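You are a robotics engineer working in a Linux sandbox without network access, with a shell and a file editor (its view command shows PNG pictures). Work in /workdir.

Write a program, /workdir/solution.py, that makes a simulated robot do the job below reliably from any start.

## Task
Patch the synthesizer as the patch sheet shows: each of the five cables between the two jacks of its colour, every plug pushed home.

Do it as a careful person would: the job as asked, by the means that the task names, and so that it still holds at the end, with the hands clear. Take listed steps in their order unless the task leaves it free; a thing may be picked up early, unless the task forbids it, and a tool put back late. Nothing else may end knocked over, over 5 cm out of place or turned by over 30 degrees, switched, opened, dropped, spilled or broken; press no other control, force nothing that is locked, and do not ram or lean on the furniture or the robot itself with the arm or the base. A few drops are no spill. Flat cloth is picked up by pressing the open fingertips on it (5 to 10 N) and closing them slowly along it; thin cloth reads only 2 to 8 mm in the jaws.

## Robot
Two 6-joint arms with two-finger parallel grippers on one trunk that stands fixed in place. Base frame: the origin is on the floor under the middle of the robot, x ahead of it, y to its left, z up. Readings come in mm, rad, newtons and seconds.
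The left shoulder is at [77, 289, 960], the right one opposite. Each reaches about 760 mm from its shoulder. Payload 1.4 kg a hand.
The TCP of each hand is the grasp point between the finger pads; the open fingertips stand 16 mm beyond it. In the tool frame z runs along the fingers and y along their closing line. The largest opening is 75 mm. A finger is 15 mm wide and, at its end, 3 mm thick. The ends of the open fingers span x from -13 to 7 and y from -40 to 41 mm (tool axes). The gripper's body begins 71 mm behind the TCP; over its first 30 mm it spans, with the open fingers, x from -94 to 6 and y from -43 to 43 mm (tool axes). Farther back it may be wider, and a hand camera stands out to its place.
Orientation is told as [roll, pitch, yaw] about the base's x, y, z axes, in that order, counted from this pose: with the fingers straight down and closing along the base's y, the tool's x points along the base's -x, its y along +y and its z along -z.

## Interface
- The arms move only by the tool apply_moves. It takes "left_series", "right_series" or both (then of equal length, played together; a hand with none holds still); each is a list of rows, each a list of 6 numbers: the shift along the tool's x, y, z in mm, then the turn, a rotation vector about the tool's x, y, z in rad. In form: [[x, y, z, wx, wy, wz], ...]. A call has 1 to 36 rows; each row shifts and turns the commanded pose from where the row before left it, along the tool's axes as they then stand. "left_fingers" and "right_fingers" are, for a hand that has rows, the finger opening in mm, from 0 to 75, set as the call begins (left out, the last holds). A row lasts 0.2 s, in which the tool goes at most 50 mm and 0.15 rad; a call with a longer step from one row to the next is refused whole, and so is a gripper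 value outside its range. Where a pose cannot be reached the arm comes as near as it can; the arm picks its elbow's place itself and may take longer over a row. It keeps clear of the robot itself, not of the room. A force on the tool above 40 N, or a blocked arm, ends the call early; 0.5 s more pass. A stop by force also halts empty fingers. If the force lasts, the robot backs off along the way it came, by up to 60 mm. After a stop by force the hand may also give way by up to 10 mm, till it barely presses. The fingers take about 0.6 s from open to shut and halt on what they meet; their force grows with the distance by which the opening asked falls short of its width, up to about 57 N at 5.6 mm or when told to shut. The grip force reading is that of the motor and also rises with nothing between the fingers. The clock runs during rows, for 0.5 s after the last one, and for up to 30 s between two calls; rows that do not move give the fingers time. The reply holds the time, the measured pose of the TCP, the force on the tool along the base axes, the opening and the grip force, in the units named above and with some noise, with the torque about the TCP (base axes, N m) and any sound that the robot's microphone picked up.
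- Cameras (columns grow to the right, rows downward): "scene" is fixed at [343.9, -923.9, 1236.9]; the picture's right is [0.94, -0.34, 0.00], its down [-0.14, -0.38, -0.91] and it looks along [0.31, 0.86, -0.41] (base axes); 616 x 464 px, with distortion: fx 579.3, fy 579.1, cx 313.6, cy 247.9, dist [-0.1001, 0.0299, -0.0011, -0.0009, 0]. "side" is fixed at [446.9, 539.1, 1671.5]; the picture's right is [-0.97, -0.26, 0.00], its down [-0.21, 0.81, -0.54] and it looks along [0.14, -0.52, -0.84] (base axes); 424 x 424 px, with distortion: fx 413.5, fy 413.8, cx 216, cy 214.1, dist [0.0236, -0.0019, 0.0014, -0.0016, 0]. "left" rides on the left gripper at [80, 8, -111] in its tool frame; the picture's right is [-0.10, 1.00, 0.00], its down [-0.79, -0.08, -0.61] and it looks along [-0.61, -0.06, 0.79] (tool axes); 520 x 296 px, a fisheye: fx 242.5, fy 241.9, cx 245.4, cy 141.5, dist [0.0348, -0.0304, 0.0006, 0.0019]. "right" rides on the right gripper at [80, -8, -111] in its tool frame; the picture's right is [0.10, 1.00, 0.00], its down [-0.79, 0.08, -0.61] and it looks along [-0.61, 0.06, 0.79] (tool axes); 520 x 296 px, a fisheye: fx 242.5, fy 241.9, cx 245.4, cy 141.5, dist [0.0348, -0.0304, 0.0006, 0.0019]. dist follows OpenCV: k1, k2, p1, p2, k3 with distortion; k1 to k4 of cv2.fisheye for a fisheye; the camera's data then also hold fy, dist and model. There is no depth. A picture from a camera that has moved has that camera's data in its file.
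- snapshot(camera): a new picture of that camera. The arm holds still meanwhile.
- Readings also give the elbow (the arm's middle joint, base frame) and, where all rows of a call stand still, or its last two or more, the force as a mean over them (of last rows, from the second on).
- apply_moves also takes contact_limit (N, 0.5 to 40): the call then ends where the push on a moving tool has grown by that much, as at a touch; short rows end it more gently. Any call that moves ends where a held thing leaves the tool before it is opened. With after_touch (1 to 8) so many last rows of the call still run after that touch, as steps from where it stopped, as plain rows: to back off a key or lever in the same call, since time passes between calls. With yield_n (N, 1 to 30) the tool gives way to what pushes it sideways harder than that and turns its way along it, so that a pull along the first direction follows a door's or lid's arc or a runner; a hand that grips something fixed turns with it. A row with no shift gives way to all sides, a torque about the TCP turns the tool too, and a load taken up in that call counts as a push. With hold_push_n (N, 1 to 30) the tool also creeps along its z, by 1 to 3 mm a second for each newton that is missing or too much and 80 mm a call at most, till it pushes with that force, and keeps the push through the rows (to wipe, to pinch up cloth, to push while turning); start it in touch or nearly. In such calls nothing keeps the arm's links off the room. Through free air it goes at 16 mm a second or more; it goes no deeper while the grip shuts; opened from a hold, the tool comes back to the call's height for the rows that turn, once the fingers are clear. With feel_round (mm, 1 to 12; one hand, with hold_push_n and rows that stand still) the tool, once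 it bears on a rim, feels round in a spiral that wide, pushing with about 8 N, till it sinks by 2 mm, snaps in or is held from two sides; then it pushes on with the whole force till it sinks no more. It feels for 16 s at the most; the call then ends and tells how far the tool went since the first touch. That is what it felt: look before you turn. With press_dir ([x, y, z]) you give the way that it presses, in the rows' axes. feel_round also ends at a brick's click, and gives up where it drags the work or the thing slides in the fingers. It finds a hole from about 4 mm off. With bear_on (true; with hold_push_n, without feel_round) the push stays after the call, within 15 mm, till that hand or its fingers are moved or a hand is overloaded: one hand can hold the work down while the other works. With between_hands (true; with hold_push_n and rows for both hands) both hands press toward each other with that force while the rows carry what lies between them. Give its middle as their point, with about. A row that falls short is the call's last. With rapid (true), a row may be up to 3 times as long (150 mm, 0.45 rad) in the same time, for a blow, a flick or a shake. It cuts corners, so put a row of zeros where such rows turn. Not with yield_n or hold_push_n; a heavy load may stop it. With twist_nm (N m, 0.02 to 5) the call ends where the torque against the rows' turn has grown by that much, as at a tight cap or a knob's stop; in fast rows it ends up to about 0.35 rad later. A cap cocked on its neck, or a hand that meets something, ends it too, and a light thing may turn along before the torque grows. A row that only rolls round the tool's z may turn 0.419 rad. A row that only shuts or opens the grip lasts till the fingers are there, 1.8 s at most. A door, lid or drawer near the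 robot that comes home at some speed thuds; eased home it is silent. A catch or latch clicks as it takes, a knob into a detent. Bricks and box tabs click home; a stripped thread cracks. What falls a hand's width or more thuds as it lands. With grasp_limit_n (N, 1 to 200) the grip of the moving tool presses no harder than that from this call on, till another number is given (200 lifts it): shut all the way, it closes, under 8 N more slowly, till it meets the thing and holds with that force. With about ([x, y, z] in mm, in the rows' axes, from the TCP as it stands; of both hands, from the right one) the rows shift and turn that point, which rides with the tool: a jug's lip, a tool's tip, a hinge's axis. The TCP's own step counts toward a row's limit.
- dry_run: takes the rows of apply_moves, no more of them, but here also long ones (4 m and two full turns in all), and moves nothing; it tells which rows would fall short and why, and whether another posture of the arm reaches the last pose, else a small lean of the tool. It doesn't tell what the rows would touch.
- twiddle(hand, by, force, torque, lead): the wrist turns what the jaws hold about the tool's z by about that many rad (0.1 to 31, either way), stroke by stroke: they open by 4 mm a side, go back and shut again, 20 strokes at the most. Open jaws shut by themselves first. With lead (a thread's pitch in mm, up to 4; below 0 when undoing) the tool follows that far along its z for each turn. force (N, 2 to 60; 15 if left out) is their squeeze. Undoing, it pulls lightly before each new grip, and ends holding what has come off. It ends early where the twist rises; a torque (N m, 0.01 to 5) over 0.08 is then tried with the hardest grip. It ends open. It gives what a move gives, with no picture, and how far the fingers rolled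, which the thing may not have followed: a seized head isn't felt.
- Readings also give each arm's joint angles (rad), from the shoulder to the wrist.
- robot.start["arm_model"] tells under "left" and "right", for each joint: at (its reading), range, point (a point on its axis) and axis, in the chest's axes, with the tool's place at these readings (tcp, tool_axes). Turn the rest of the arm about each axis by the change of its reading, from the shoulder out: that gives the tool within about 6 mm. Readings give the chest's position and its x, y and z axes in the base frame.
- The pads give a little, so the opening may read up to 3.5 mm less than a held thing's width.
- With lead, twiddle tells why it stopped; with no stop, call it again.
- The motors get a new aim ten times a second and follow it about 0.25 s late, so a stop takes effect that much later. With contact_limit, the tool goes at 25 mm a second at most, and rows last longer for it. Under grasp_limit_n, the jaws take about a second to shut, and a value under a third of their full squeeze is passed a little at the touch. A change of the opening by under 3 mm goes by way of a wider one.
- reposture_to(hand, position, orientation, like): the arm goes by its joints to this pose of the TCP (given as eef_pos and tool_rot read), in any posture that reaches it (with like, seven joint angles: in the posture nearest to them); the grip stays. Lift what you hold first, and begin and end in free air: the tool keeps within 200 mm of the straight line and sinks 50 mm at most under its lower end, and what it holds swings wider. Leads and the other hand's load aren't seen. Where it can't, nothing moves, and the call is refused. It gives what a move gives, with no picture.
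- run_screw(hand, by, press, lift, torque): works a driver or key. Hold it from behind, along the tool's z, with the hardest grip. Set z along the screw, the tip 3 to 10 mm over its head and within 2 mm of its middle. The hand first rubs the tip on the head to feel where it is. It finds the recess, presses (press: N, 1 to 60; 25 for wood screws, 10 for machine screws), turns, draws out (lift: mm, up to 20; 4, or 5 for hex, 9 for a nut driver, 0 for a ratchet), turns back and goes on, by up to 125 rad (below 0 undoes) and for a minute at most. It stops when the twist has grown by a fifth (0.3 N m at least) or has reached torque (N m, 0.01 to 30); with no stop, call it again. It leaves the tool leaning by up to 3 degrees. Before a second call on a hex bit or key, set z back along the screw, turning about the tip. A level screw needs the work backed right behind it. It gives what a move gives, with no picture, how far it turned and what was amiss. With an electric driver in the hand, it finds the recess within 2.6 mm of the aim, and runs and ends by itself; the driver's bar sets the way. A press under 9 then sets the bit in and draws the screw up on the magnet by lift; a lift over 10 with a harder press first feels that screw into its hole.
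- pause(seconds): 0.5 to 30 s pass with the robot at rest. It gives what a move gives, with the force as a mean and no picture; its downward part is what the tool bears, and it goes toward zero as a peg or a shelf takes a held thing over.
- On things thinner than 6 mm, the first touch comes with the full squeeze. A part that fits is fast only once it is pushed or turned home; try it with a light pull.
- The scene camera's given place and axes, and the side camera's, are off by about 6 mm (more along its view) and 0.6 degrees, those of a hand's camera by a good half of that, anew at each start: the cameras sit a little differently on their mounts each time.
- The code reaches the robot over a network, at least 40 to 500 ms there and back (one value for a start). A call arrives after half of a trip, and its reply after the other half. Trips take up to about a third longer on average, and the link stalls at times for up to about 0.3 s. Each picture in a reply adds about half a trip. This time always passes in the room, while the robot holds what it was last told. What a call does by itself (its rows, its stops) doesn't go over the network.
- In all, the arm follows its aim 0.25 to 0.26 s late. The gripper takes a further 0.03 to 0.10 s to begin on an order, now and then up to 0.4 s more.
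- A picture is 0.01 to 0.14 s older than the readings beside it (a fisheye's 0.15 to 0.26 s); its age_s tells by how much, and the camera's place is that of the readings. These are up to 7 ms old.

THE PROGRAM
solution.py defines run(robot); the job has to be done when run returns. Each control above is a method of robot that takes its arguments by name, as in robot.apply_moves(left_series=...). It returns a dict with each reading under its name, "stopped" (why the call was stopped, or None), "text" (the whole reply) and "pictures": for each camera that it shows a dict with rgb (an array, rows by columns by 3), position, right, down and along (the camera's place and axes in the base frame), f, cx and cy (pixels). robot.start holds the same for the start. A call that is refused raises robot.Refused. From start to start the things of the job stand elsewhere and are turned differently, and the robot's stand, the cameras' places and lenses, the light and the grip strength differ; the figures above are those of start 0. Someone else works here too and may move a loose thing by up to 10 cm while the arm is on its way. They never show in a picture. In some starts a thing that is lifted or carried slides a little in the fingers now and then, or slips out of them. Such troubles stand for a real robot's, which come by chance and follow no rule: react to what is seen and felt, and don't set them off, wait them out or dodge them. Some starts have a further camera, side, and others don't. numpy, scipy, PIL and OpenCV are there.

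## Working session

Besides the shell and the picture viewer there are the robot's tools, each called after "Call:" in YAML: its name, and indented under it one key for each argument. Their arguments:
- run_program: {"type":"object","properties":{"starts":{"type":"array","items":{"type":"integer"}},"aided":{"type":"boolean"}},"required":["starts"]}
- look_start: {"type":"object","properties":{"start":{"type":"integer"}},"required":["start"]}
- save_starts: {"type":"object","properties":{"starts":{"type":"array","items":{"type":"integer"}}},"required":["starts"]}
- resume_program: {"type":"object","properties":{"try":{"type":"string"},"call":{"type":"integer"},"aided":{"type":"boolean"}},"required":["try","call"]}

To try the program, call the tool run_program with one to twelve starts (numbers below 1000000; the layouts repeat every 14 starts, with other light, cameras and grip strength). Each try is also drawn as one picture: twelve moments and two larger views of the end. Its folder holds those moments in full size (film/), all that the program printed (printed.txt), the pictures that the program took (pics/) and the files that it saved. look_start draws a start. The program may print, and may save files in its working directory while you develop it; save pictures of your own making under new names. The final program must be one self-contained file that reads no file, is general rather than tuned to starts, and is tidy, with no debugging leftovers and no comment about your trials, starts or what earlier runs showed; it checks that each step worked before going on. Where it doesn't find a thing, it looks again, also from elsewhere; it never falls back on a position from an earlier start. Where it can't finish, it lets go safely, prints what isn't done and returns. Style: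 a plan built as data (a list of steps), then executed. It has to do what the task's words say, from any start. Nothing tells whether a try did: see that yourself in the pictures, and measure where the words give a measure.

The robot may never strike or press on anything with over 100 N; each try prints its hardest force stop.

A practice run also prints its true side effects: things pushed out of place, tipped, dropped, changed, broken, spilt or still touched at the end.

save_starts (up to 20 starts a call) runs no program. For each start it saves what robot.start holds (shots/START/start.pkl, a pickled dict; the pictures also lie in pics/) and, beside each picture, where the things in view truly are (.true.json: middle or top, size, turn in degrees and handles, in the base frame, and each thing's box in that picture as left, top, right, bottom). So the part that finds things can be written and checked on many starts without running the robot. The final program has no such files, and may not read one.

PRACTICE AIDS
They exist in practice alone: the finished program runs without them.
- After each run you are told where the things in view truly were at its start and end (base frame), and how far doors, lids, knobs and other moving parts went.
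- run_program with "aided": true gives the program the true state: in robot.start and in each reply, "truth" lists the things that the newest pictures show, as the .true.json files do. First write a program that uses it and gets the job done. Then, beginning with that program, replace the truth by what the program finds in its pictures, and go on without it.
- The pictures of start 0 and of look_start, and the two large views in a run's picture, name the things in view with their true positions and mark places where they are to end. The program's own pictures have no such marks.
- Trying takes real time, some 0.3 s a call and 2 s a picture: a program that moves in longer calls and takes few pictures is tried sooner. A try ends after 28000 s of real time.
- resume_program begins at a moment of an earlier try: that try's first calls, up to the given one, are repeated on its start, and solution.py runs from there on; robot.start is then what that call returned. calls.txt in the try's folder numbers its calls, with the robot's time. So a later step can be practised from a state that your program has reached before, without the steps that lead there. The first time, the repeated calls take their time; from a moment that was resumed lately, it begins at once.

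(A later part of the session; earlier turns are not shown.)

```bash
cd /workdir; cat src/e_sight.py src/f_plan.py
```

```text
# ---------------------------------------------------------------- seeing plugs

# The coloured parts of a plug along its axis: from, to, radius.
SECTIONS = ((PIN, PIN + BODY, PLUG_RADIUS), (PIN + BODY, PLUG_LENGTH, 3.1), (PLUG_LENGTH, PLUG_LENGTH + 7, CABLE_RADIUS))
# Where plugs are looked for (panel frame).
REACH = np.array([[-300., -600., -200.], [300., 600., 400.]])


class Plug:
    """The middle of a plug's body and the direction from there to its cable."""

    def __init__(self, middle, back):
        self.middle, self.back = np.array(middle, float), unit(back)
        self.tip = self.at(0)

    def at(self, distance):
        return self.middle + (distance - MIDDLE) * self.back

    def lowest(self):
        rim = PLUG_RADIUS * np.hypot(*self.back[:2])
        return min(self.tip[2] - PIN_RADIUS / 2, self.at(PIN)[2] - rim, self.at(PIN + BODY)[2] - rim)


def outside_plug(eye, rays, middles, backs, sections=SECTIONS):
    """By how much each ray misses each of these plugs (plugs by rays); below 0 where it hits."""
    tips = middles - MIDDLE * backs - eye
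    cos = backs @ rays.T
    sin = np.sqrt(np.maximum(1 - cos * cos, 1e-6))
    across = abs(np.cross(backs, tips) @ rays.T) / sin
    along = (cos * (tips @ rays.T) - (backs * tips).sum(1)[:, None]) / sin
    misses = []
    for start, end, radius in sections:
        bulge = abs(cos) * np.sqrt(np.maximum(radius ** 2 - across ** 2, 0))
        misses.append(np.maximum(across - radius, np.maximum(start * sin - along, along - end * sin) - bulge))
    return np.min(misses, 0)


def behind_case(panel, eye, points):
    """Whether the synthesizer stands between the eye and each point."""
    return box_crossed(CASE + [[-1, -1, 0], [1, 1, -4]], panel.inv() @ eye, panel.inv() @ points)


class Window:
    """The pixels of a picture round a place, with how much each one tells about a plug of one colour."""

    def __init__(self, view, colour, panel, place, radius=42.):
        self.eye, self.doubt = view.pose.p, view.doubt
        distance = norm(place - self.eye)
        self.pixel = distance / view.f[0]
        centre, half = view.project(place), radius / self.pixel * 1.2
        stride = max(1, int(.9 / self.pixel))
        u, v = np.meshgrid(*[np.arange(max(0, int(c - half)), min(n, int(c + half)), stride)
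                             for c, n in zip(centre, view.size)])
        u, v = u.ravel(), v.ravel()
        self.rays = view.rays(np.stack([u, v], -1))
        self.value = view.colour(colour)[v, u]
        others = cv2.dilate((view.cable_pixels() > (view.colour(colour) > .2)).astype(np.uint8), np.ones((3, 3)))
        hidden = (view.clear[v, u] == 0) | (others[v, u] > 0) | behind_case(panel, self.eye, self.eye + distance * self.rays)
        self.weight = np.where(hidden, self.value > .5, 1.) * (self.rays @ unit(place - self.eye) > distance / np.hypot(distance, radius))
        self.shift = np.zeros(3)

    def cover(self, middles, backs, softness, pixels=np.s_[:]):
        miss = outside_plug(self.eye + self.shift, self.rays[pixels], middles, backs)
        return 1 / (1 + np.exp(np.clip(miss / max(softness, .4 * self.pixel), -30, 30)))

    def near(self, plug, reach):
        miss = outside_plug(self.eye + self.shift, self.rays, plug.middle[None], plug.back[None])[0]
        return np.flatnonzero((miss < reach) & (self.weight > 0))

    def agreement(self, plug):
        """The share of the plug's body that is in sight, how much of that has the colour, and how much round it."""
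        arguments = (self.eye + self.shift, self.rays, plug.middle[None], plug.back[None])
        body, whole = outside_plug(*arguments, SECTIONS[:1])[0], outside_plug(*arguments)[0]
        inner = (body < -self.pixel / 2) & (self.weight > 0)
        rim = (whole > 1.2 * self.pixel) & (body < 3 + 1.2 * self.pixel) & (self.weight > 0)
        stem = (whole < -self.pixel / 4) & (body > 2) & (self.weight > 0)
        in_sight = inner.sum() / max((body < -self.pixel / 2).sum(), 1)
        return np.array([in_sight] + [(self.value[part].sum() + 2 * usual) / (part.sum() + 2)
                                      for part, usual in ((inner, .5), (rim, .2), (stem, .7))])


def fit_plug(windows, plug, prior, softness=(2., 2., 1.2, 1.2, .6, .6, 0, 0, 0, 0)):
    """Move a plug till its outline matches all windows. prior(plug) gives further misfits, in sigmas."""
    steps, count = np.vstack([np.zeros(6), np.diag([.05] * 3 + [.003] * 3)]), len(windows)
    for window in windows:
        window.shift = np.zeros(3)
    for soft in softness:
        variants = [Plug(plug.middle + s[:3], plug.back + s[3:]) for s in steps]
        middles, backs = np.array([p.middle for p in variants]), np.array([p.back for p in variants])
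        info, pull = np.diag([.01] * 3 + [4.] * 3 + [0.] * 3 * count), np.zeros(6 + 3 * count)

        def add(misfits, columns, signs):
            J = ((misfits[1:] - misfits[0]) / steps[1:].sum(1)[:, None])[signs[0]] * signs[1][:, None]
            info[np.ix_(columns, columns)] += J @ J.T
            pull[columns] -= J @ misfits[0]

        add(np.array([prior(p) for p in variants]), np.arange(6), (np.arange(6), np.ones(6)))
        for i, window in enumerate(windows):
            pixels, own = window.near(plug, 4 * max(soft, window.pixel)), 6 + 3 * i + np.arange(3)
            add(window.cover(middles, backs, soft, pixels) - window.value[pixels], np.r_[:6, own],
                (np.r_[:6, :3], np.r_[np.ones(6), -np.ones(3)]))
            info[own, own] += window.doubt ** -2
            pull[own] -= window.shift / window.doubt ** 2
        step = np.linalg.solve(info, pull)
        step /= max(1, norm(step[:3]) / 4, norm(step[3:6]) / .25)
        plug = Plug(plug.middle + step[:3], plug.back + step[3:6])
        for i, window in enumerate(windows):
            window.shift = window.shift + step[6 + 3 * i:9 + 3 * i]
    plug.spread = np.linalg.inv(info)[:3, :3]
    return plug


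def plug_evidence(windows, plug):
    """How well the windows bear a plug out: about 1 for each that shows it, below 0 for each that denies it."""
    total = 0.
    for window in windows:
        in_sight, inner, rim, stem = window.agreement(plug)
        strain = max(norm(window.shift) / window.doubt - 2, 0)
        total += min(1.5 * in_sight, 1) * max(1 - 3 * (1 - inner) - 1.5 * rim - .8 * (1 - stem) - .3 * strain, -1)
    return total


def sphere_directions(count):
    z = np.linspace(-1, 1, count)
    turn = 2.39996 * np.arange(count)
    return np.stack([np.sqrt(1 - z * z) * np.cos(turn), np.sqrt(1 - z * z) * np.sin(turn), z], -1)


class Sight(Bench):
    """Finds plugs and cables in pictures."""

    def ground(self, point):
        local = self.panel.inv() @ point
        over_case = np.all((local[:2] > CASE[0, :2]) & (local[:2] < CASE[1, :2]))
        return self.panel.p[2] if over_case else self.mat

    def in_sight(self, view, points):
        return (view.sample(view.clear, view.project(points)) > 0) & ~behind_case(self.panel, view.pose.p, points)

    def resting(self, plug):
        """A plug most likely touches the ground, and most likely lies flat."""
        height, slope = (plug.lowest() - self.ground(plug.middle)) / 1.2, plug.back[2] / .06
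        return np.array([height / (1 + (height / 2) ** 2) ** .4, slope / (1 + (slope / 1.5) ** 2) ** .45])

    def thick_places(self, views, colour, top):
        """Places at which the pictures show this colour as thick as a plug's body."""
        widths = [cv2.distanceTransform((v.colour(colour) > .45).astype(np.uint8), cv2.DIST_L2, 5) for v in views]
        widest = [cv2.dilate(w, np.ones((5, 5))) for w in widths]
        heights, found = self.mat + np.r_[PLUG_RADIUS, -60:top:3], []
        for view, width in zip(views, widths):
            ridge = cv2.GaussianBlur(width, (0, 0), 1.5)
            for pixel in np.argwhere((ridge == cv2.dilate(ridge, np.ones((7, 7)))) & (width > 1.3))[:, ::-1]:
                points = view.on_level(np.tile(pixel, (len(heights), 1)), heights)
                local = self.panel.inv() @ points
                score = .4 * (heights == heights[0]) - .002 * abs(heights - self.mat)
                for other, wide in zip(views, widest):
                    pixel_size = norm(points - other.pose.p) / other.f[0]
                    radius = (other.sample(wide, other.project(points)) - .5) * pixel_size
                    match = np.maximum(1 - (abs(radius - 5.8) / (1.8 + pixel_size)) ** 2, -1)
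                    score += np.where(self.in_sight(other, points) | (other is view), match, np.maximum(match, 0))
                score[(box_distance(local, CASE) < 0) | (box_distance(local, REACH) > 0)
                      | ((local[:, 0] > CASE[0, 0]) & (heights < self.mat - 8))] = -9
                found.append((score.max(), points[score.argmax()]))
        places = []
        for score, point in sorted(found, key=lambda f: -f[0]):
            if score > .6 and all(norm(point - p) > 12 for p in places):
                places.append(point)
        return places

    def plug_at(self, views, colour, place):
        """The plug that fits the pictures best about this place, with the evidence for it."""
        windows = [w for w in (Window(view, colour, self.panel, place) for view in views) if w.weight.any()]
        backs = np.vstack([sphere_directions(140)[42:], [heading(a) for a in rad(np.arange(0, 360, 15))]])
        misfit = np.zeros(len(backs))
        for window in windows:
            pixels = np.flatnonzero(window.weight)[::3]
            cover = window.cover(np.tile(place, (len(backs), 1)), backs, 1.5, pixels)
            misfit += ((cover - window.value[pixels]) ** 2).sum(1) * window.pixel ** 2
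        best, back = (-9, None), backs[misfit.argmin()]
        for start in (back, back * [-1, -1, 1], -back)[:2 + (back[2] > .3)]:
            plug = fit_plug(windows, Plug(place, start), self.resting)
            best = max(best, (plug_evidence(windows, plug), plug), key=lambda b: b[0])
        return best

    def loose_plugs(self, views, colour, top=130.):
        """The plugs of this colour that the pictures show outside the jacks, the surest first."""
        taken = [self.panel @ (jack_place(jack) + [0, 0, BODY / 2]) for jack in self.seated]
        found = []
        for place in self.thick_places(views, colour, top)[:6]:
            if all(norm(place - p) > 14 for p in taken + [plug.middle for _, plug in found]):
                evidence, plug = self.plug_at(views, colour, place)
                log(f"    {colour} at {self.panel.inv() @ plug.middle} heading {np.degrees(azimuth(plug.back)):.0f} rise {np.degrees(np.arcsin(plug.back[2])):.0f} evidence {evidence:.2f}")  # DEV
                if evidence > .5:
                    found.append((evidence, plug))
        plugs = []
        for evidence, plug in sorted(found, key=lambda f: -f[0]):
            plug.evidence = evidence
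            if all(norm(plug.middle - p) > 11 for p in taken + [other.middle for other in plugs]):
                plugs.append(plug)
        return plugs[:2 - list(self.seated.values()).count(colour)]


# ---------------------------------------------------------------- grasps
# A plug's pose has its origin at the pin's tip and its z axis toward the cable. In a grasp its y axis is the
# closing line, and lean is the angle from the pin to the fingers (above 0 with the camera on the pin's side).

FINGERS_FROM = 23.  # from the pin's tip to where the fingers begin
STEEP = rad(60)
SEATING_LEANS = range(45, 81, 5)
NARROW, WIDE = 20., 28.

Seat = namedtuple("Seat", "cost mouth")


def plug_pose(tip, back, roll=0.):
    """With no roll, the y axis is level and the x axis points down."""
    across = unit(np.cross(UP, back)) if abs(back[2]) < .999 else np.array([0., 1., 0.])
    across = rot(np.asarray(back) * roll) @ across
    return Pose(tip, np.array([np.cross(across, back), across, back]).T)


@functools.lru_cache(maxsize=1000)
def in_hand(lean, bite=PLUG_RADIUS):
    """A plug's pose in the tool frame when the fingertips reach past its axis by bite."""
    axes, side = rot([0, np.pi + lean, 0]), np.sign(lean)
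    corners = finger_corners(1, 0)[0] @ axes
    return Pose(axes @ [side * ((side * corners[:, 0]).max() - bite), 0, corners[:, 2].min() - FINGERS_FROM], axes)


class Grasp:
    """A way for an arm to take a plug where it lies; the closing jaws turn the plug by skew."""

    def __init__(self, bench, arm, plug, lean, roll=0., skew=0., radius=PLUG_RADIUS):
        self.bench, self.arm, self.plug, self.lean, self.roll, self.skew = bench, arm, plug, lean, roll, skew
        self.point, back = plug.at(FINGERS_FROM + 5), rot([0, 0, skew]) @ plug.back
        pose = plug_pose(self.point - (FINGERS_FROM + 5) * back, back, roll + np.pi * (lean < 0))
        tips = np.concatenate([finger_corners(side, 2 * radius)[0] for side in (-1, 1)])
        self.height = ((pose @ in_hand(lean).inv() @ tips)[:, 2] - bench.ground(self.point)).min()
        self.bite = PLUG_RADIUS + min(self.height, 0) / max(abs(pose.R[2, 0]), .3)
        self.held = in_hand(lean, round(self.bite, 1))
        self.tool = pose @ self.held.inv()
        self.away = -np.sign(lean) * pose.R[:, 0]
        self.opening, self.direct, self.cost = WIDE, False, 0.

    def again(self, plug):
        """The same grasp for a plug that lies a little differently."""
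        grasp = Grasp(self.bench, self.arm, plug, self.lean, self.roll, self.skew)
        grasp.opening, grasp.direct = self.opening, self.direct
        return grasp

    def hover(self, height=40.):
        """A pose to come from and to go back to, pitched as little as the wrist allows; or None."""
        outward = heading(azimuth(self.tool.p - SHOULDER[self.arm.hand]))
        for pitch, way in itertools.product(rad([0, 6, 12, 18]), (-self.tool.R[:, 2], self.away, UP)):
            pose = Pose(self.tool.p + height * way, rot(pitch * np.cross(outward, UP)) @ self.tool.R)
            if (self.bench.can_take(self.arm, pose, self.opening)
                    and min(self.bench.clearance(self.arm, pose, self.opening)) > 3):
                return pose
        return None


class Planner(Sight):
    """Chooses how to take, lay down and put in plugs."""

    def room_for(self, grasp, others=()):
        """The hand's least clearance in this grasp; below 0 if the arm cannot take it."""
        arm = grasp.arm
        if grasp.bite < 0.8 or not self.can_take(arm, grasp.tool, grasp.opening):
            return -1
        on_case = self.ground(grasp.point) > self.mat
        tips, rest = self.clearance(arm, grasp.tool.shifted(8 * on_case * UP), grasp.opening)
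        room = min(3 * tips - 6, rest - 6)
        if room > 0 and len(others) and inside_hand(grasp.tool.inv() @ others, grasp.opening, PLUG_RADIUS).any():
            room = 0
        return room if room < 0 or grasp.hover() else -1

    def seat_for(self, arm, held, jack):
        """The plug's best pose at the jack's mouth for this hold, with its cost; or None."""
        place, front, seats = self.panel @ jack_place(jack), azimuth(self.panel.R[:, 0]), []
        for turn in rad(np.arange(-82.5, 83, 7.5)):
            mouth = Pose(place, rot([0, 0, front + turn]))
            home, high = (mouth.shifted(h * UP) @ held.inv() for h in (HOME, 40))
            if self.can_take(arm, home, NARROW, 10, .1) and self.can_take(arm, high, NARROW, 5, .05):
                tips, rest = self.clearance(arm, home, NARROW)
                if tips > 1 and rest > -2:
                    cost = abs(turn) + .7 * abs(arm.joints(home)[4]) + 8 / min(rest + 6, 25) + 4 / min(tips, 7)
                    seats.append(Seat(cost, mouth))
        return min(seats, key=lambda seat: seat.cost, default=None)

    def seating_costs(self, jack):
        """What it costs to put a plug into this jack, for each hand and lean (degrees) that can."""
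        seats = {(hand, lean): self.seat_for(arm, in_hand(rad(lean)), jack)
                 for hand, arm in self.arms.items() for lean in SEATING_LEANS}
        return {key: seat.cost + 2 * abs(rad(key[1]) - STEEP) for key, seat in seats.items() if seat}

    def choose_grasp(self, plug, seating, others=()):
        """The best way to take a plug, or None. A direct grasp can go into the jack as it is."""
        flat, options, best = max(1 - 1.5 * abs(plug.back[2]), 0), [], None
        rolls = range(-45, 46, 5) if flat > .5 else range(-180, 180, 15)
        leans = [*SEATING_LEANS, *range(90, 141, 10), *range(-40, -141, -10)]
        for hand, lean, roll, skew in itertools.product(HANDS, leans, rolls, (0, -12, 12, -24, 24)):
            if norm(plug.middle - SHOULDER[hand]) < 800:
                cost = seating.get((hand, lean), 9 + abs(abs(lean) - 80) / 60) + abs(roll) * flat / 40 + abs(skew) / 15
                options.append((cost, hand, lean, roll, skew))
        for cost, hand, lean, roll, skew in sorted(options):
            if best and cost > best.cost:
                break
            grasp = Grasp(self, self.arms[hand], plug, rad(lean), rad(roll), rad(skew))
            grasp.direct = (hand, lean) in seating and grasp.bite > 3.5
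            cost += .7 * (PLUG_RADIUS - grasp.bite) + 7 * ((hand, lean) in seating and not grasp.direct)
            if best and cost > best.cost:
                continue
            for grasp.opening, extra in ((WIDE, 0), (NARROW, 1.5)):
                room = self.room_for(grasp, others)
                if room >= 0:
                    grasp.cost = cost + extra + 12 / (min(room, 20) + 3) - .5
                    best = grasp if best is None or grasp.cost < best.cost else best
                    break
        if best:  # DEV
            log(f"grasp {best.arm.hand} lean {np.degrees(best.lean):.0f} roll {np.degrees(best.roll):.0f} skew {np.degrees(best.skew):.0f} bite {best.bite:.1f} direct {best.direct} cost {best.cost:.1f} room {self.room_for(best, others):.1f} open {best.opening}")  # DEV
        return best

    def choose_stage(self, grasp, seating, anchor, others):
        """Where to lay a held plug so that it can be taken again in a direct grasp; or None.

        With an anchor, where its other end is seated, the plug should point away from there.
        """
        options, best = [], (50, None)
        for x, y, turn in itertools.product(range(-65, 130, 20), range(-370, 371, 20), rad(np.arange(-180, 180, 15))):
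            plug = Plug(self.panel @ [x, y, PLUG_RADIUS - PANEL_HEIGHT], self.panel.R @ heading(turn))
            from_case = box_distance(np.array([x, y, -20]), CASE)
            crowding = max(70 - norm(others - plug.middle).min(), 0) / 10 if len(others) else 0
            cost = norm(plug.middle - grasp.point) / 200 + crowding + 60 / max(from_case - 20, 1)
            if anchor is None:
                cost += abs(turn) + abs(x + 45) / 40
            else:
                needed = norm(plug.at(90) - anchor) + 70
                cost += 1.5 * abs(wrap(azimuth(anchor - plug.middle) - azimuth(plug.back)))
                cost += abs(needed - 250) / 40 + 99 * (needed > 320)
            options.append((cost, plug))
        for cost, plug in sorted(options, key=lambda option: option[0]):
            if cost + min(seating.values(), default=99) > best[0]:
                break
            lay = Grasp(self, grasp.arm, plug, grasp.lean)
            if self.room_for(lay) < 3:
                continue
            for (hand, lean), extra in sorted(seating.items(), key=lambda item: item[1]):
                takes = (Grasp(self, self.arms[hand], plug, rad(lean), 0, skew) for skew in (0, -.25, .25))
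                if cost + extra < best[0] and all(self.room_for(take) > 3 for take in takes):
                    best = (cost + extra, lay)
        if best[1]:  # DEV
            log(f"stage cost {best[0]:.1f} at {self.panel.inv() @ best[1].plug.middle} heading {np.degrees(azimuth(best[1].plug.back @ self.panel.R)):.0f}")  # DEV
        return best[1]
```

```bash
cd /workdir; cat src/g_work.py src/z_run.py
```

```text
# ---------------------------------------------------------------- the work

# Places round the synthesizer to look at for loose plugs (panel frame).
ZONES = np.array([[-30, 260, -45], [-30, -260, -45], [175, -40, -45], [0, 0, 10], [-105, 0, -45],
                  [130, 260, -45], [130, -260, -45]])
HANGING = 370.  # how high a plug is lifted for its whole cable to follow


def differs(eyes, spot, views):
    """From 0 to 1, how much a look from these eyes adds to the earlier looks at the spot."""
    angles = [np.arccos(np.clip(unit(eyes - spot) @ unit(view.pose.p - spot), -1, 1)) for view in views]
    return np.min([np.ones(len(eyes))] + [(angle / rad(45)) ** 2 for angle in angles], 0)


class Patcher(Planner):
    """Finds, takes and seats plugs."""

    def __init__(self, robot):
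        super().__init__(robot)
        self.lying = {colour: [] for colour in COLOURS}  # where loose plugs were last seen
        self.pushed = set()  # the jacks whose plugs were found home

    # -- finding

    def look_at(self, spot, views):
        """Add a picture of a spot on the table to these views, from a new direction."""
        earlier = [view for view in views if self.in_sight(view, spot[None])[0] and norm(view.pose.p - spot) < 380]

        def worth(eyes, jacks):
            steepness = np.minimum(unit(eyes - spot)[:, 2] / .7, 1) ** 2
            return differs(eyes, spot, earlier) * steepness * (1 + np.minimum(jacks, 6) / 8) / np.maximum(norm(eyes - spot), 230)

        view = self.view_from_best(self.arms.values(), spot, worth)
        if view:
            views.append(view)

    def survey(self):
        views = []
        for spot in self.panel @ ZONES[[0, 2, 1]]:
            for _ in range(2):
                self.look_at(spot, views)
        for colour in COLOURS:
            self.lying[colour] = self.loose_plugs(views, colour)
            check_lying(self, colour, self.lying[colour])  # DEV
        return views

    def locate(self, colour):
        """Look for a colour's loose plugs: where they were last seen, then all round."""
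        spots, views = list(self.panel @ ZONES), []
        if self.lying[colour]:
            last = np.mean([plug.middle for plug in self.lying[colour]], 0)
            spots = [last] + sorted(spots, key=lambda spot: norm(spot - last))
        for spot in spots:
            for _ in range(2):
                self.look_at(spot, views)
            plugs = self.loose_plugs(views[-6:], colour)
            doubtful = [plug for plug in plugs if plug.evidence < 1.25]
            if doubtful:
                self.look_at(doubtful[0].middle, views)
                plugs = self.loose_plugs(views[-6:], colour)
            plugs = [plug for plug in plugs if plug.evidence > 1.1]
            check_lying(self, colour, plugs)  # DEV
            if plugs:
                self.lying[colour] = plugs
                return plugs
        raise Trouble(f"no loose {colour} plug is in sight")

    def in_the_way(self, plug):
        """Points on the other loose plugs."""
        return np.array([other.at(s) for plugs in self.lying.values() for other in plugs
                         if norm(other.middle - plug.middle) > 10 for s in (PIN, MIDDLE, PIN + BODY)])

    # -- taking and laying down

    def refit(self, grasp, colour):
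        """The grasp, corrected by a look from the hand that hovers over the plug."""
        before = grasp.plug
        view = self.picture(grasp.arm.hand)
        view.doubt = .3

        def prior(plug):
            return np.r_[(plug.middle - before.middle) / [3, 3, 1.5], (plug.back - before.back) / [.15, .15, .05]]

        windows = [Window(view, colour, self.panel, before.middle)]
        plug = fit_plug(windows, before, prior)
        evidence = plug_evidence(windows, plug)
        log(f"refit by {plug.middle - before.middle} turn {np.degrees(wrap(azimuth(plug.back) - azimuth(before.back))):.0f} evidence {evidence:.2f} {windows[0].agreement(plug)}")  # DEV
        if evidence < 0:
            raise Trouble("the plug is no longer where it was seen")
        refitted = grasp.again(plug)
        return refitted if evidence > .3 and self.can_take(grasp.arm, refitted.tool, grasp.opening, 0, 0) else grasp

    def set_down(self, grasp, force):
        """Bring the hand from its hover to a grasp, on to the ground if the fingertips are to touch it."""
        arm = grasp.arm
        way = unit(grasp.hover().p - grasp.tool.p)
        near = self.raised(arm, grasp.tool.shifted(7 * way), 0, grasp.opening)
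        arm.line(near, step=10, rest=2)
        error = near.p - arm.pose.p
        target = grasp.tool.shifted(.7 * (error - way * (error @ way)))
        if grasp.height < 1.5:
            target = arm.pressing(target.shifted(-2 * UP), [0, 0, 16], force)
        arm.line(target, step=4, rest=2)

    def take(self, grasp, colour):
        """Pick a plug up. Gives its pose in the tool frame."""
        arm = grasp.arm
        self.park(self.other(arm))
        self.travel(arm, grasp.hover(), fingers=grasp.opening)
        refitted = self.refit(grasp, colour)
        grasp = refitted if refitted.hover() else grasp
        self.set_down(grasp, 3)
        arm.grip(0)
        self.holder = arm
        arm.line(grasp.hover(), step=15, rest=2)
        check_hand(self, arm, colour, grasp.held)  # DEV
        if not 7 < arm.opening < 14:
            raise Trouble(f"the plug's body is not in the jaws (they read {arm.opening:.1f} mm)")
        return grasp.held

    def let_go(self, arm, opening, backoff):
        arm.grip(opening)
        self.holder = None
        arm.line(backoff, step=12)

    def lay(self, grasp, held, seating, colour):
        """Lay the held plug down where it is easy to take; a cable with both ends loose comes along whole."""
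        arm, others = grasp.arm, self.in_the_way(grasp.plug)
        anchor = next((self.panel @ jack_place(jack) for jack in self.seated if self.seated[jack] == colour), None)
        if anchor is None:
            others = np.array([plug.middle for c in COLOURS if c != colour for plug in self.lying[c]])
        lay = self.choose_stage(grasp, seating, anchor, others)
        if lay is None:
            raise Trouble("there is no good place to lay the plug down")
        if anchor is None:
            aside = np.cross(UP, lay.plug.back)
            aside *= np.sign(aside @ (lay.point - self.panel.p))
            for pose, height in ((grasp.tool, HANGING), (lay.tool.shifted(55 * aside), HANGING),
                                 (lay.tool.shifted(50 * aside + 120 * lay.plug.back), HANGING / 2)):
                self.travel(arm, self.raised(arm, pose, height, 12), load=held.p)
                film(self)  # DEV
        self.travel(arm, lay.hover(), load=held.p)
        self.set_down(lay, 1)
        self.let_go(arm, NARROW, lay.hover())
        self.lying[colour] = [lay.plug]
        film(self)  # DEV

    # -- seating

    def watch(self, arm, spot, views):
        """A picture of a spot just over the panel from this arm, as much from the side as the others allow."""
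        def worth(eyes, jacks):
            way = unit(eyes - spot)
            value = differs(eyes, spot, views) * np.minimum(jacks, 8) * (jacks > 3) * norm(way[:, :2]) ** 2
            if self.holder:
                value *= .3 + abs(way @ self.holder.pose.R[:, 1])
            return value / norm(eyes - spot)

        return self.view_from_best([arm], spot, worth)

    def measure_hold(self, arm, colour, held):
        """The held plug's pose in the tool frame, from the hand's own camera and two looks of the other."""
        tool, views = arm.pose, []
        expected = Plug(tool @ held @ [0, 0, MIDDLE], (tool @ held).R[:, 2])
        for _ in range(2):
            view = self.watch(self.other(arm), expected.at(PIN + 4), views)
            views += [view] if view else []
        own = self.picture(arm.hand)
        own.doubt = 2.

        def prior(plug):
            return np.r_[(plug.middle - expected.middle) @ tool.R / [8, 2.5, 8], (plug.back - expected.back) @ tool.R / [.12, .025, .12]]

        windows, fits = [Window(view, colour, self.panel, expected.middle) for view in views + [own]], []
        for slid in (0, -8, 8):
            plug = fit_plug(windows, Plug(expected.at(MIDDLE + slid), expected.back), prior)
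            fits.append((plug_evidence(windows, plug), plug))
        evidence, plug = max(fits, key=lambda fit: fit[0])
        axis = plug.back @ tool.R
        across = unit([0, 1, 0] - axis * axis[1])
        measured = Pose(tool.inv() @ plug.tip, np.array([np.cross(across, axis), across, axis]).T)
        log(f"hold {measured.p} was {held.p} lean {np.degrees(np.arctan2(-axis[0], -axis[2])):.1f} side {np.degrees(axis[1]):.1f} evidence {evidence:.2f} views {len(views)} sd {np.sqrt(np.diag(plug.spread))}")  # DEV
        check_hand(self, arm, colour, measured, False)  # DEV
        if evidence < .5:
            raise Trouble("the plug does not show in the hand")
        return measured

    def enter(self, arm, held, mouth):
        """Set the pin into the jack, trying round its middle. Gives the poses for each depth, or None."""
        tool = mouth @ held.inv()
        trim = arm.approach(tool.shifted(4 * UP), UP, .7) * [1, 1, 0]
        for shift in [np.zeros(3)] + [2.2 * mouth.R @ heading(turn) for turn in rad([180, 0, 90, -90])]:
            def at(height, aim=tool.shifted(trim + shift)):
                return aim.shifted(height * UP)

            lead_in = [at(h) for h in (6, 10, 7, 4)] if shift.any() else []
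            arm.play(lead_in + [at(2), at(0)] + [arm.pressing(at(-h), held.p, h / 2.5) for h in (2, 4, 6)], rest=3)
            tip = arm.pose @ held.p - mouth.p
            log("enter", shift, "tip", tip)  # DEV
            if tip[2] < -3.5:
                return arm.pose @ held
        arm.line(tool.shifted(14 * UP), step=6)
        return None

    def push_home(self, arm, held, entered, mouth):
        """Push straight down, harder and harder, till the plug snaps in."""
        def at(height):
            return Pose([*entered.p[:2], mouth.p[2] + height], mouth.R) @ held.inv()

        arm.heard = ""
        for force in range(5, 24, 3):
            depth = max((arm.pose @ held.p - mouth.p)[2] - 1.5, HOME - 3)
            arm.line(arm.pressing(at(depth), held.p, force), rest=3)
            log("push", force, "tip", arm.pose @ held.p - mouth.p, arm.force, arm.heard)  # DEV
            if "snap" in arm.heard or (force > 10 and depth > -7):
                break
        arm.line(at(max((arm.pose @ held.p - mouth.p)[2], HOME)), rest=2)
        return "snap" in arm.heard

    def withdraw(self, arm):
        """Let go of a plug that stands in a jack."""
        self.let_go(arm, NARROW, self.raised(arm, arm.pose @ Pose([0, 0, -22]), 6, NARROW))
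        arm.line(self.raised(arm, arm.pose @ Pose([0, 0, -15]), 55, NARROW), step=20)

    def gap_at(self, views, jack, colour):
        """How far the plug in a jack stands from home (None if there is none), and the evidence."""
        place, fits = self.panel @ jack_place(jack), []

        def prior(plug):
            return np.r_[(plug.tip - place)[:2] / .4, (plug.tip[2] - place[2] - HOME) / 8, plug.back[:2] / .05]

        windows = [Window(view, colour, self.panel, place + 18 * UP) for view in views]
        for gap in (0, 6):
            plug = fit_plug(windows, Plug(place + (HOME + MIDDLE + gap) * UP, UP), prior)
            fits.append((plug_evidence(windows, plug), plug.tip[2] - place[2] - HOME))
        evidence, gap = max(fits)
        log(f"gap {jack} {gap:.1f} evidence {evidence:.2f} of {len(views)}")  # DEV
        check_seat(self, jack, colour)  # DEV
        return gap, evidence

    def inspect(self, arm, jack, colour, views):
        """How far the plug in a jack stands from home; None if there is none."""
        for _ in range(3):
            if views:
                gap, evidence = self.gap_at(views, jack, colour)
                if evidence > .5:
                    return gap
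            view = self.watch(arm, self.panel @ jack_place(jack) + 8 * UP, views)
            views = views + [view] if view else views
        return None

    def insert(self, arm, colour, held, jack):
        """Carry the held plug to its jack and push it in. Tells whether it snapped."""
        entered = None
        for attempt in range(3):
            seat = self.seat_for(arm, held, jack)
            if seat is None:
                raise Trouble("the plug sits too badly in the hand to reach its jack")
            if attempt == 0:
                log("mouth turn", np.degrees(azimuth(seat.mouth.R[:, 0] @ self.panel.R)), seat.cost)  # DEV
                self.travel(arm, seat.mouth.shifted(40 * UP) @ held.inv(), load=held.p)
            arm.line(seat.mouth.shifted(16 * UP) @ held.inv(), step=8, rest=3)
            if not 7 < arm.opening < 14:
                raise Trouble("the plug has slipped")
            before, held = held, self.measure_hold(arm, colour, held)
            if norm(held.minus(before)[3:]) < .2:
                entered = self.enter(arm, held, seat.mouth)
            if entered:
                snapped = self.push_home(arm, held, entered, seat.mouth)
                self.withdraw(arm)
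                return snapped
        raise Trouble("the pin does not find the jack")

    def push_again(self, jack, gap):
        """Take hold of a plug that stands in its jack, and push it home. Tells whether it snapped."""
        colour = self.seated.pop(jack)
        seating = self.seating_costs(jack)
        self.seated[jack] = colour
        if not seating:
            raise Trouble("no hand gets at the plug")
        hand, lean = min(seating, key=seating.get)
        arm, held = self.arms[hand], in_hand(rad(lean))
        del self.seated[jack]
        mouth = self.seat_for(arm, held, jack).mouth
        self.seated[jack] = colour
        entered = mouth.shifted((HOME + gap) * UP)
        tool = entered @ held.inv()
        self.park(self.other(arm))
        self.travel(arm, self.raised(arm, tool @ Pose([0, 0, -30]), 40, NARROW), fingers=NARROW + 2)
        arm.approach(tool, -tool.R[:, 2], 1.5)
        arm.grip(0)
        self.holder = arm
        snapped = arm.opening > 7 and self.push_home(arm, held, arm.pose @ held, mouth)
        self.withdraw(arm)
        return arm, snapped

    def fetch(self, colour, jack):
        """Get a plug of this colour into a hand so that it can go into the jack. Gives the arm and the hold."""
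        seating, place = self.seating_costs(jack), self.panel @ jack_place(jack)
        for _ in range(4):
            grasps = [self.choose_grasp(plug, seating, self.in_the_way(plug)) for plug in self.locate(colour)]
            grasp = min(filter(None, grasps), key=lambda g: g.cost + norm(g.point - place) / 25, default=None)
            if grasp is None:
                raise Trouble(f"no hand gets at the {colour} plug")
            held = self.take(grasp, colour)
            if grasp.direct:
                self.lying[colour] = [plug for plug in self.lying[colour] if plug is not grasp.plug] or [grasp.plug]
                return grasp.arm, held
            self.lay(grasp, held, seating, colour)
        raise Trouble("the plug cannot be brought into a good grasp")

    def plug_in(self, colour, jack):
        """One try at getting a plug of this colour home in this jack."""
        if jack not in self.seated:
            arm, held = self.fetch(colour, jack)
            snapped = self.insert(arm, colour, held, jack)
            self.seated[jack] = colour
        else:
            arm, snapped = self.arms["left"], False
        for _ in range(3):
            watcher = self.other(arm)
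            gap = self.inspect(watcher, jack, colour, [self.look(watcher)])
            if gap is None and not snapped:
                del self.seated[jack]
                raise Trouble("the plug does not stand in its jack")
            if gap is None or gap < (3 if snapped else 1.5):
                self.pushed.add(jack)
                if list(self.seated.values()).count(colour) == 2:
                    self.lying[colour] = []
                return
            arm, snapped = self.push_again(jack, gap)
        raise Trouble("the plug does not go home")

    def free_hands(self):
        """Put down whatever a hand holds, and take both hands out of the way."""
        arm = self.holder
        if arm:
            try:
                arm.line(arm.pose, rest=1)
                self.let_go(arm, WIDE, self.raised(arm, arm.pose @ Pose([0, 0, -20]), 20, WIDE))
            except Trouble:
                self.holder = None
        for arm in 2 * list(self.arms.values()):
            try:
                self.park(arm)
            except Trouble:
                continue


# ---------------------------------------------------------------- the plan

Step = namedtuple("Step", "text action arguments")


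def prepare(bench):
    """Find the synthesizer, calibrate both arms on it, read the sheet and see where the cables lie."""
    bench.find_panel()
    for arm in bench.arms.values():
        bench.calibrate(arm)
    bench.settle_frames()
    views = bench.survey()
    for view in [bench.picture(name) for name in bench.fixed] + views:
        patch = read_drawing(view)
        if patch:
            return patch
    raise Trouble("the patch sheet cannot be read")


def make_plan(bench, patch):
    """The cables beside the synthesizer, the inner ones first; one that lies behind it once there is room."""
    def place(colour):
        return np.mean([bench.panel.inv() @ plug.middle for plug in bench.lying[colour]] or [np.zeros(3)], 0)

    behind = [colour for colour in patch if abs(place(colour)[1]) < CASE[1, 1]]
    side = -1 if sum(place(colour)[1] for colour in behind) <= 0 else 1
    beside = sorted((colour for colour in patch if colour not in behind), key=lambda colour: abs(place(colour)[1]))
    near = [colour for colour in beside if side * place(colour)[1] > 0]
    plan = []
    for colour in near + behind + [colour for colour in beside if colour not in near]:
        outward = side if colour in near + behind else -side
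        for jack in sorted(patch[colour], key=lambda j: -outward * jack_place(j)[1] - 2.5 * PITCH * (j[0] == "OUT")):
            plan.append(Step(f"a {colour} plug into {jack[0]} jack {jack[1] + 1}", bench.plug_in, (colour, jack)))
    return plan


def carry_out(bench, plan, first=0):
    for index, step in list(enumerate(plan))[first:]:
        checkpoint(bench, plan, index)  # DEV
        for _ in range(2):
            log("=========", step.text)  # DEV
            try:
                step.action(*step.arguments)
                break
            except Trouble as trouble:
                log("TROUBLE", trouble)  # DEV
                print(f"{step.text}: {trouble}")
                bench.free_hands()


def run(robot):
    bench = Patcher(robot)
    try:
        plan = make_plan(bench, prepare(bench))
        carry_out(bench, plan)
    except Trouble as trouble:
        print(trouble)
    bench.free_hands()
```

```bash
cd /workdir/dev; cat build.py devhooks.py truth.py show.py mock.py t14.py
```

```text
import glob,sys,re
src=''.join(open(f).read() for f in sorted(glob.glob('/workdir/src/[a-z]_*.py')))
if sys.argv[1]=='final':
    src=''.join(l for l in src.splitlines(True) if not l.rstrip().endswith('# DEV'))
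else:
    src+=open('/workdir/dev/devhooks.py').read()+open('/workdir/dev/truth.py').read()
    if sys.argv[1].endswith('.py'): src+=open(sys.argv[1]).read()
    elif sys.argv[1]=='resume':
        path=glob.glob(f'/workdir/runs/{sys.argv[2]}*/ck_{sys.argv[3]}.pkl')[0];n=int(sys.argv[4]) if len(sys.argv)>4 else 99
        src+=f'\ndef run(robot):\n    b,plan,i=restore(robot,{path!r})\n    _STOP[0]=i+{n}\n    try: carry_out(b,plan,i)\n    except Done: pass\n    b.free_hands()\n'
    src+='\n_run=run\ndef run(robot):\n    t0=time.process_time()\n    try: _run(Spy(robot))\n    except Exception:\n        import traceback;log(traceback.format_exc());raise\n    finally: log("cpu",time.process_time()-t0)\n'
compile(src,'solution','exec')
open('/workdir/solution.py','w').write(src)
import pickle, time, os
np.set_printoptions(precision=1, suppress=True, linewidth=200)
_LOGF = open('log.txt', 'a')
def log(*a):
    print(*a, file=_LOGF, flush=True)
_N = [0]
_TRUTH = {}
def dump(view, bench):
    _N[0] += 1
    os.makedirs('v', exist_ok=True)
    d = dict(name=view.name, rgb=view.rgb, f=view.f, c=view.c, k=view.k, fisheye=view.fisheye, pose=(view.pose.p, view.pose.R), given=(view.given.p, view.given.R), clear=np.packbits(view.clear),
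             panel=bench.panel and (bench.panel.p, bench.panel.R), seated=dict(bench.seated), truth=_TRUTH.get('last'),
             arms={h: dict(q=a.q, reading=(a.reading.p, a.reading.R), errors=a.errors, opening=a.opening, pose=(a.pose.p, a.pose.R), camera=(a.camera.p, a.camera.R)) for h, a in bench.arms.items()})
    pickle.dump(d, open(f'v/{_N[0]:03d}.pkl', 'wb'))
    if bench.face.learnt and not bench.seated: pickle.dump(bench.face.__dict__, open('v/face.pkl', 'wb'))
    log(f'[pic {_N[0]} {view.name}]')
class Spy:
    def __init__(s, robot): s.r = robot; s.start = robot.start; s.Refused = robot.Refused; s.n = 0
    def __getattr__(s, k):
        f = getattr(s.r, k)
        def g(**kw):
            r = f(**kw); s.n += 1
            if k == 'snapshot': _TRUTH['last'] = r.get('truth')
            extra = [l for l in r.get('text', '').split('\n') if not any(l.startswith(x) for x in ('t:', 'left_', 'right_', 'chest', 'taken', 'left joints', 'right joints'))]
            if extra: log('   TEXT', extra)
            return r
        return g

def truths(name):
    return [t for t in _TRUTH.get('last') or [] if t['name']==name]
def true_panel(b):
    t=truths('desk synthesizer')
    if t: _TRUTH['panel']=(np.array(t[0]['centre'])+[0,0,18.5],t[0]['yaw']+90)
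    if 'panel' not in _TRUTH: return None
    return Pose(_TRUTH['panel'][0],rot([0,0,rad(_TRUTH['panel'][1])]))@Pose([-2,0,0])
def true_plugs_now(b,colour):
    P=true_panel(b)
    if P is None: return []
    F=b.panel@P.inv();out=[]
    for t in truths(colour+' patch plug'):
        a,k=rad(t['yaw']+90),rad(t['tilt']);back=F.R@(heading(a)*np.sin(k)+UP*np.cos(k))
        out.append((Plug(F@np.array(t['centre'],float)+2*back,back),t))
    return out
def show(b,p):
    return f"{b.panel.inv()@p.middle} head {np.degrees(azimuth(p.back@b.panel.R)):.0f} rise {np.degrees(np.arcsin(p.back[2])):.0f}"
def check_lying(b,colour,plugs):
    log('LYING',colour,[show(b,p)+f' ev {p.evidence:.1f}' for p in plugs],'TRUE',[show(b,p) for p,t in true_plugs_now(b,colour)])
def check_hand(b,arm,colour,held,snap=True):
    if not _TRUTH.get('last'): return
    if snap: b.picture(arm.hand)
    for p,t in true_plugs_now(b,colour):
        if norm(p.middle-arm.pose.p)<35:
            a=p.back@arm.pose.R;log('   INHAND tip',arm.pose.inv()@p.tip,'model',held.p,'lean',round(np.degrees(np.arctan2(-a[0],-a[2])),1),'ERR',p.tip-arm.pose@held.p)
def check_seat(b,jack,colour):
    for p,t in true_plugs_now(b,colour):
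        if norm(p.tip-b.panel@jack_place(jack))<20: log('   TRUE gap',t['centre'][2]-806,'tilt',t['tilt'])
def film(b):
    if _TRUTH.get('last'): b.picture(b.fixed[0])
class _P(pickle.Pickler):
    def persistent_id(s,o):
        if isinstance(o,Spy): return 'robot'
        if isinstance(o,type) and globals().get(o.__name__) is o and o.__name__ in ('Patcher','Arm','Pose','View','Face','Plug','Step','Grasp'): return o.__name__
class _U(pickle.Unpickler):
    def persistent_load(s,n): return s.robot if n=='robot' else globals()[n]
def checkpoint(b,plan,index):
    n=b.robot.n;log('CHECKPOINT',n,index)
    _P(open(f'ck_{n}.pkl','wb')).dump((b,[(s.text,s.action.__name__,s.arguments) for s in plan],index,dict(_TRUTH)))
    if index>=_STOP[0]: raise Done()
class Done(Exception): pass
_STOP=[99]
def restore(robot,path):
    u=_U(open(path,'rb'));u.robot=robot;b,plan,index,t=u.load();_TRUTH.update(t)
    robot.n=int(path.split('_')[-1][:-4])
    return b,[Step(t,getattr(b,a),g) for t,a,g in plan],index
from lib import *
import os
def lastrun(st=None):
    return sorted(glob.glob('/workdir/runs/*'+(f'_start{st}' if st is not None else '')),key=os.path.getmtime)[-1]
def load(run,n):
    d=pickle.load(open(f'{run}/v/{n:03d}.pkl','rb'))
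    v=View(d['name'],dict(rgb=d['rgb'],position=d['given'][0],right=d['given'][1][:,0],down=d['given'][1][:,1],along=d['given'][1][:,2],f=d['f'][0],fy=d['f'][1],cx=d['c'][0],cy=d['c'][1],dist=d['k'][:5],model='fisheye' if d['fisheye'] else 'radial'))
    v.pose=Pose(*d['pose']);v.clear=np.unpackbits(d['clear'])[:v.clear.size].reshape(v.clear.shape);v.d=d
    return v
def pic(v,n=''):
    im=v.rgb[...,::-1].copy()
    if v.fisheye: im=im[::-1,::-1].copy()
    cv2.putText(im,f'{n} {v.name}',(3,14),0,.5,(0,255,255));return im
if __name__=='__main__':
    run=sys.argv[1] if sys.argv[1].startswith('/') else (lastrun() if sys.argv[1]=='-' else sorted(glob.glob('/workdir/runs/'+sys.argv[1]+'*'))[-1])
    mont([pic(load(run,int(n)),n) for n in sys.argv[4:]],int(sys.argv[2]),float(sys.argv[3]))
from lib import *
import os
os.makedirs('/tmp/mock',exist_ok=True);os.chdir('/tmp/mock')
if os.path.exists('log.txt'): os.remove('log.txt')
import lib
exec(open('/workdir/dev/devhooks.py').read(),lib.__dict__)
from lib import *
from lib import _TRUTH
class Mock:
    Refused=RuntimeError
    def __init__(s,st):
        s.start=pickle.load(open(f'/workdir/shots/{st}/start.pkl','rb'));s.t=0
        s.pose={h:toolpose(s.start,h) for h in HANDS};s.w={h:75. for h in HANDS}
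        s.mount={h:s.pose[h].inv()@View(h,s.start['pictures'][h]).given for h in HANDS}
        for c in s.start['pictures']:
            for t in json.load(open(f'/workdir/shots/{st}/pics/000_{c}.true.json'))['things']:
                if 'synth' in t['name']: s.panel=Pose(np.array(t['centre'])+[0,0,17],rot([0,0,rad(t['yaw']+90)]))@Pose([-2,0,0])
        s.tex=cv2.imread('/workdir/dev/face0.png')[::-1,::-1].copy()
    def reply(s):
        r=dict(t=round(s.t,1),stopped=None,text='',pictures={})
        for h in HANDS:
            q=inverse(h,s.pose[h])[0];m=-1 if h=='left' else 1
            r[h+'_eef_pos']=s.pose[h].p;r[h+'_tool_rot']=Rotation.from_matrix(s.pose[h].R@DOWN_POSE.T).as_euler('xyz');r[h+'_ft_force']=[0,0,0];r[h+'_gripper_width']=s.w[h]
            r[h+'_joint angles']=[m*q[0],q[1],0,q[2],q[3],np.pi/2-m*q[4],m*q[5]]
        return r
    def apply_moves(s,**k):
        for h in HANDS:
            for row in k.get(h+'_series',[]):
                assert norm(row[:3])<=50 and norm(row[3:])<=.15
                s.pose[h]=s.pose[h]@Pose(row[:3],rot(row[3:]));s.t+=.2
            if h+'_fingers' in k: s.w[h]=k[h+'_fingers']
        s.t+=.5
        return s.reply()
    def snapshot(s,camera):
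        d=dict(s.start['pictures'][camera])
        if camera in HANDS:
            c=s.pose[camera]@s.mount[camera];d.update(position=c.p,right=c.R[:,0],down=c.R[:,1],along=c.R[:,2])
            v=View(camera,d);uv=np.stack(np.meshgrid(np.arange(1040),np.arange(592)),-1)/2-.25
            P=(s.panel.inv()@v.on_level(uv,s.panel.p[2])).astype(np.float32)
            d['rgb']=cv2.resize(cv2.remap(s.tex,(P[...,1]-FACE_Y[0])*2-.5,(P[...,0]-FACE_X[0])*2-.5,cv2.INTER_LINEAR,borderValue=(90,90,90)),(520,296),interpolation=cv2.INTER_AREA)
        return dict(pictures={camera:d},text='')
from mock import *
import lib
lib.log=lambda *a:print('     ',*a)
PL={'green':[(-53,-218),(-53,-262)],'blue':[(-53,-313),(-53,-357)],'purple':[(165,-78),(209,-78)],'yellow':[(-53,218),(-53,262)],'red':[(-53,313),(-53,357)]}
ORDER=[('green',('OUT',4)),('green',('IN',3)),('blue',('OUT',3)),('blue',('IN',4)),('purple',('IN',5)),('purple',('OUT',2)),('yellow',('OUT',0)),('yellow',('IN',0)),('red',('OUT',1)),('red',('IN',2))]
for st in map(int,sys.argv[1:]):
    m=Mock(st);b=Patcher(m);b.panel=m.panel.shifted(1.5*UP);P=b.panel
    print('start',st,P.p,round(np.degrees(azimuth(P.R[:,0]))))
    for k,(c,j) in enumerate(ORDER):
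        t=time.time();s=b.seating_costs(j);print('  ',c,j,{h:{l:round(float(v),1) for (hh,l),v in s.items() if hh==h} for h in HANDS})
        pl=Plug(P@[*PL[c][k%2],6-PANEL_HEIGHT],P.R@([0,1,0] if c=='purple' else [1,0,0]))
        g=b.choose_grasp(pl,s)
        if g and not g.direct: b.choose_stage(g,s,None,np.zeros((0,3)))
        print('      time',round(time.time()-t,1));b.seated[j]=c
```

```bash
cd /workdir/dev; python3 build.py dev; wc /workdir/solution.py; ls /workdir/runs
```

```text
 1756 10708 87265 /workdir/solution.py
002_start0
003_start0
004_start0
004_start2
004_start5
005_start0
006_start0
007_start0
008_start0
009_start0
010_start0
```

Call:
run_program:
  starts: [2]
  aided: true

```text
start 2: the program ran to its end; ended at 1252 s after 596 calls; force stops 3, the hardest at 86 N; side effects: none; picture: runs/011_start2/film.png
truly, at the start (base frame, mm): red patch cable middle [579.0, 285.0, 746.0]; red patch plug middle [470.0, 307.0, 750.0], turned -90.0 degrees; red patch plug middle [470.0, 263.0, 750.0], turned -90.0 degrees; yellow patch cable middle [579.0, 190.0, 746.0]; yellow patch plug middle [470.0, 212.0, 750.0], turned -90.0 degrees; yellow patch plug middle [470.0, 168.0, 750.0], turned -90.0 degrees; green patch cable middle [579.0, -290.0, 746.0]; green patch plug middle [470.0, -268.0, 750.0], turned -90.0 degrees; green patch plug middle [470.0, -312.0, 750.0], turned -90.0 degrees; blue patch cable middle [579.0, -385.0, 746.0]; blue patch plug middle [470.0, -363.0, 750.0], turned -90.0 degrees; blue patch plug middle [470.0, -407.0, 750.0], turned -90.0 degrees; purple patch cable middle [710.0, -21.0, 746.0]; purple patch plug middle [688.0, -130.0, 750.0], turned 0.0 degrees; purple patch plug middle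 [732.0, -130.0, 750.0], turned 0.0 degrees; desk synthesizer middle [525.0, -50.0, 777.0], turned -90.0 degrees
truly, at the end (base frame, mm): red patch cable middle [575.0, 89.0, 823.0]; red patch plug middle [535.0, 187.0, 756.0], turned 171.0 degrees; red patch plug middle [497.0, -4.0, 802.0], turned 164.0 degrees; yellow patch cable middle [596.0, 115.0, 787.0]; yellow patch plug middle [498.0, 206.0, 750.0], turned -121.0 degrees; yellow patch plug middle [541.0, 67.0, 806.0], turned -84.0 degrees; green patch cable middle [584.0, -178.0, 779.0]; green patch plug middle [510.0, -81.0, 804.0], turned -34.0 degrees; green patch plug middle [502.0, -295.0, 750.0], turned -61.0 degrees; blue patch cable middle [611.0, -131.0, 809.0]; blue patch plug middle [537.0, -77.0, 807.0], turned -100.0 degrees; blue patch plug middle [508.0, -176.0, 802.0], turned -77.0 degrees; purple patch cable middle [517.0, -14.0, 819.0]; purple patch plug middle [432.0, -105.0, 748.0], turned -143.0 degrees; purple patch plug middle [538.0, -29.0, 806.0], turned -102.0 degrees; desk synthesizer middle [540.0, -53.0, 777.0], turned -92.0 degrees
a green plug into OUT jack 5: the plug sits too badly in the hand to reach its jack
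a green plug into OUT jack 5: the pin does not find the jack
a green plug into IN jack 4: the plug sits too badly in the hand to reach its jack
a green plug into IN jack 4: the pin does not find the jack
a blue plug into OUT jack 4: the plug sits too badly in the hand to reach its jack
a blue plug into IN jack 5: the plug sits too badly in the hand to reach its jack
a blue plug into IN jack 5: the plug sits too badly in the hand to reach its jack
a purple plug into IN jack 6: the plug's body is not in the jaws (they read 0.0 mm)
a purple plug into IN jack 6: the plug does not show in the hand
a purple plug into OUT jack 3: the right arm finds no free way
a yellow plug into OUT jack 1: the plug is no longer where it was seen
a yellow plug into IN jack 1: the left arm was stopped: stopped in row 9 (left hand): the force on the tool passed its limit at 86 N (the readings are from after the stop); the commanded pose is now the measured one
a yellow plug into IN jack 1: the left arm was stopped: stopped in row 2 (left hand): the arm was blocked; the commanded pose is now the measured one
a red plug into OUT jack 2: the left arm was stopped: stopped in row 7 (left hand): the arm was blocked; the commanded pose is now the measured one
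a red plug into OUT jack 2: the plug is no longer where it was seen
a red plug into IN jack 3: the right arm was stopped: stopped in row 6 (right hand): the force on the tool passed its limit at 47 N (the readings are from after the stop) (hand on the other arm); the commanded pose is now the measured one
a red plug into IN jack 3: the right arm was stopped: out of reach
```

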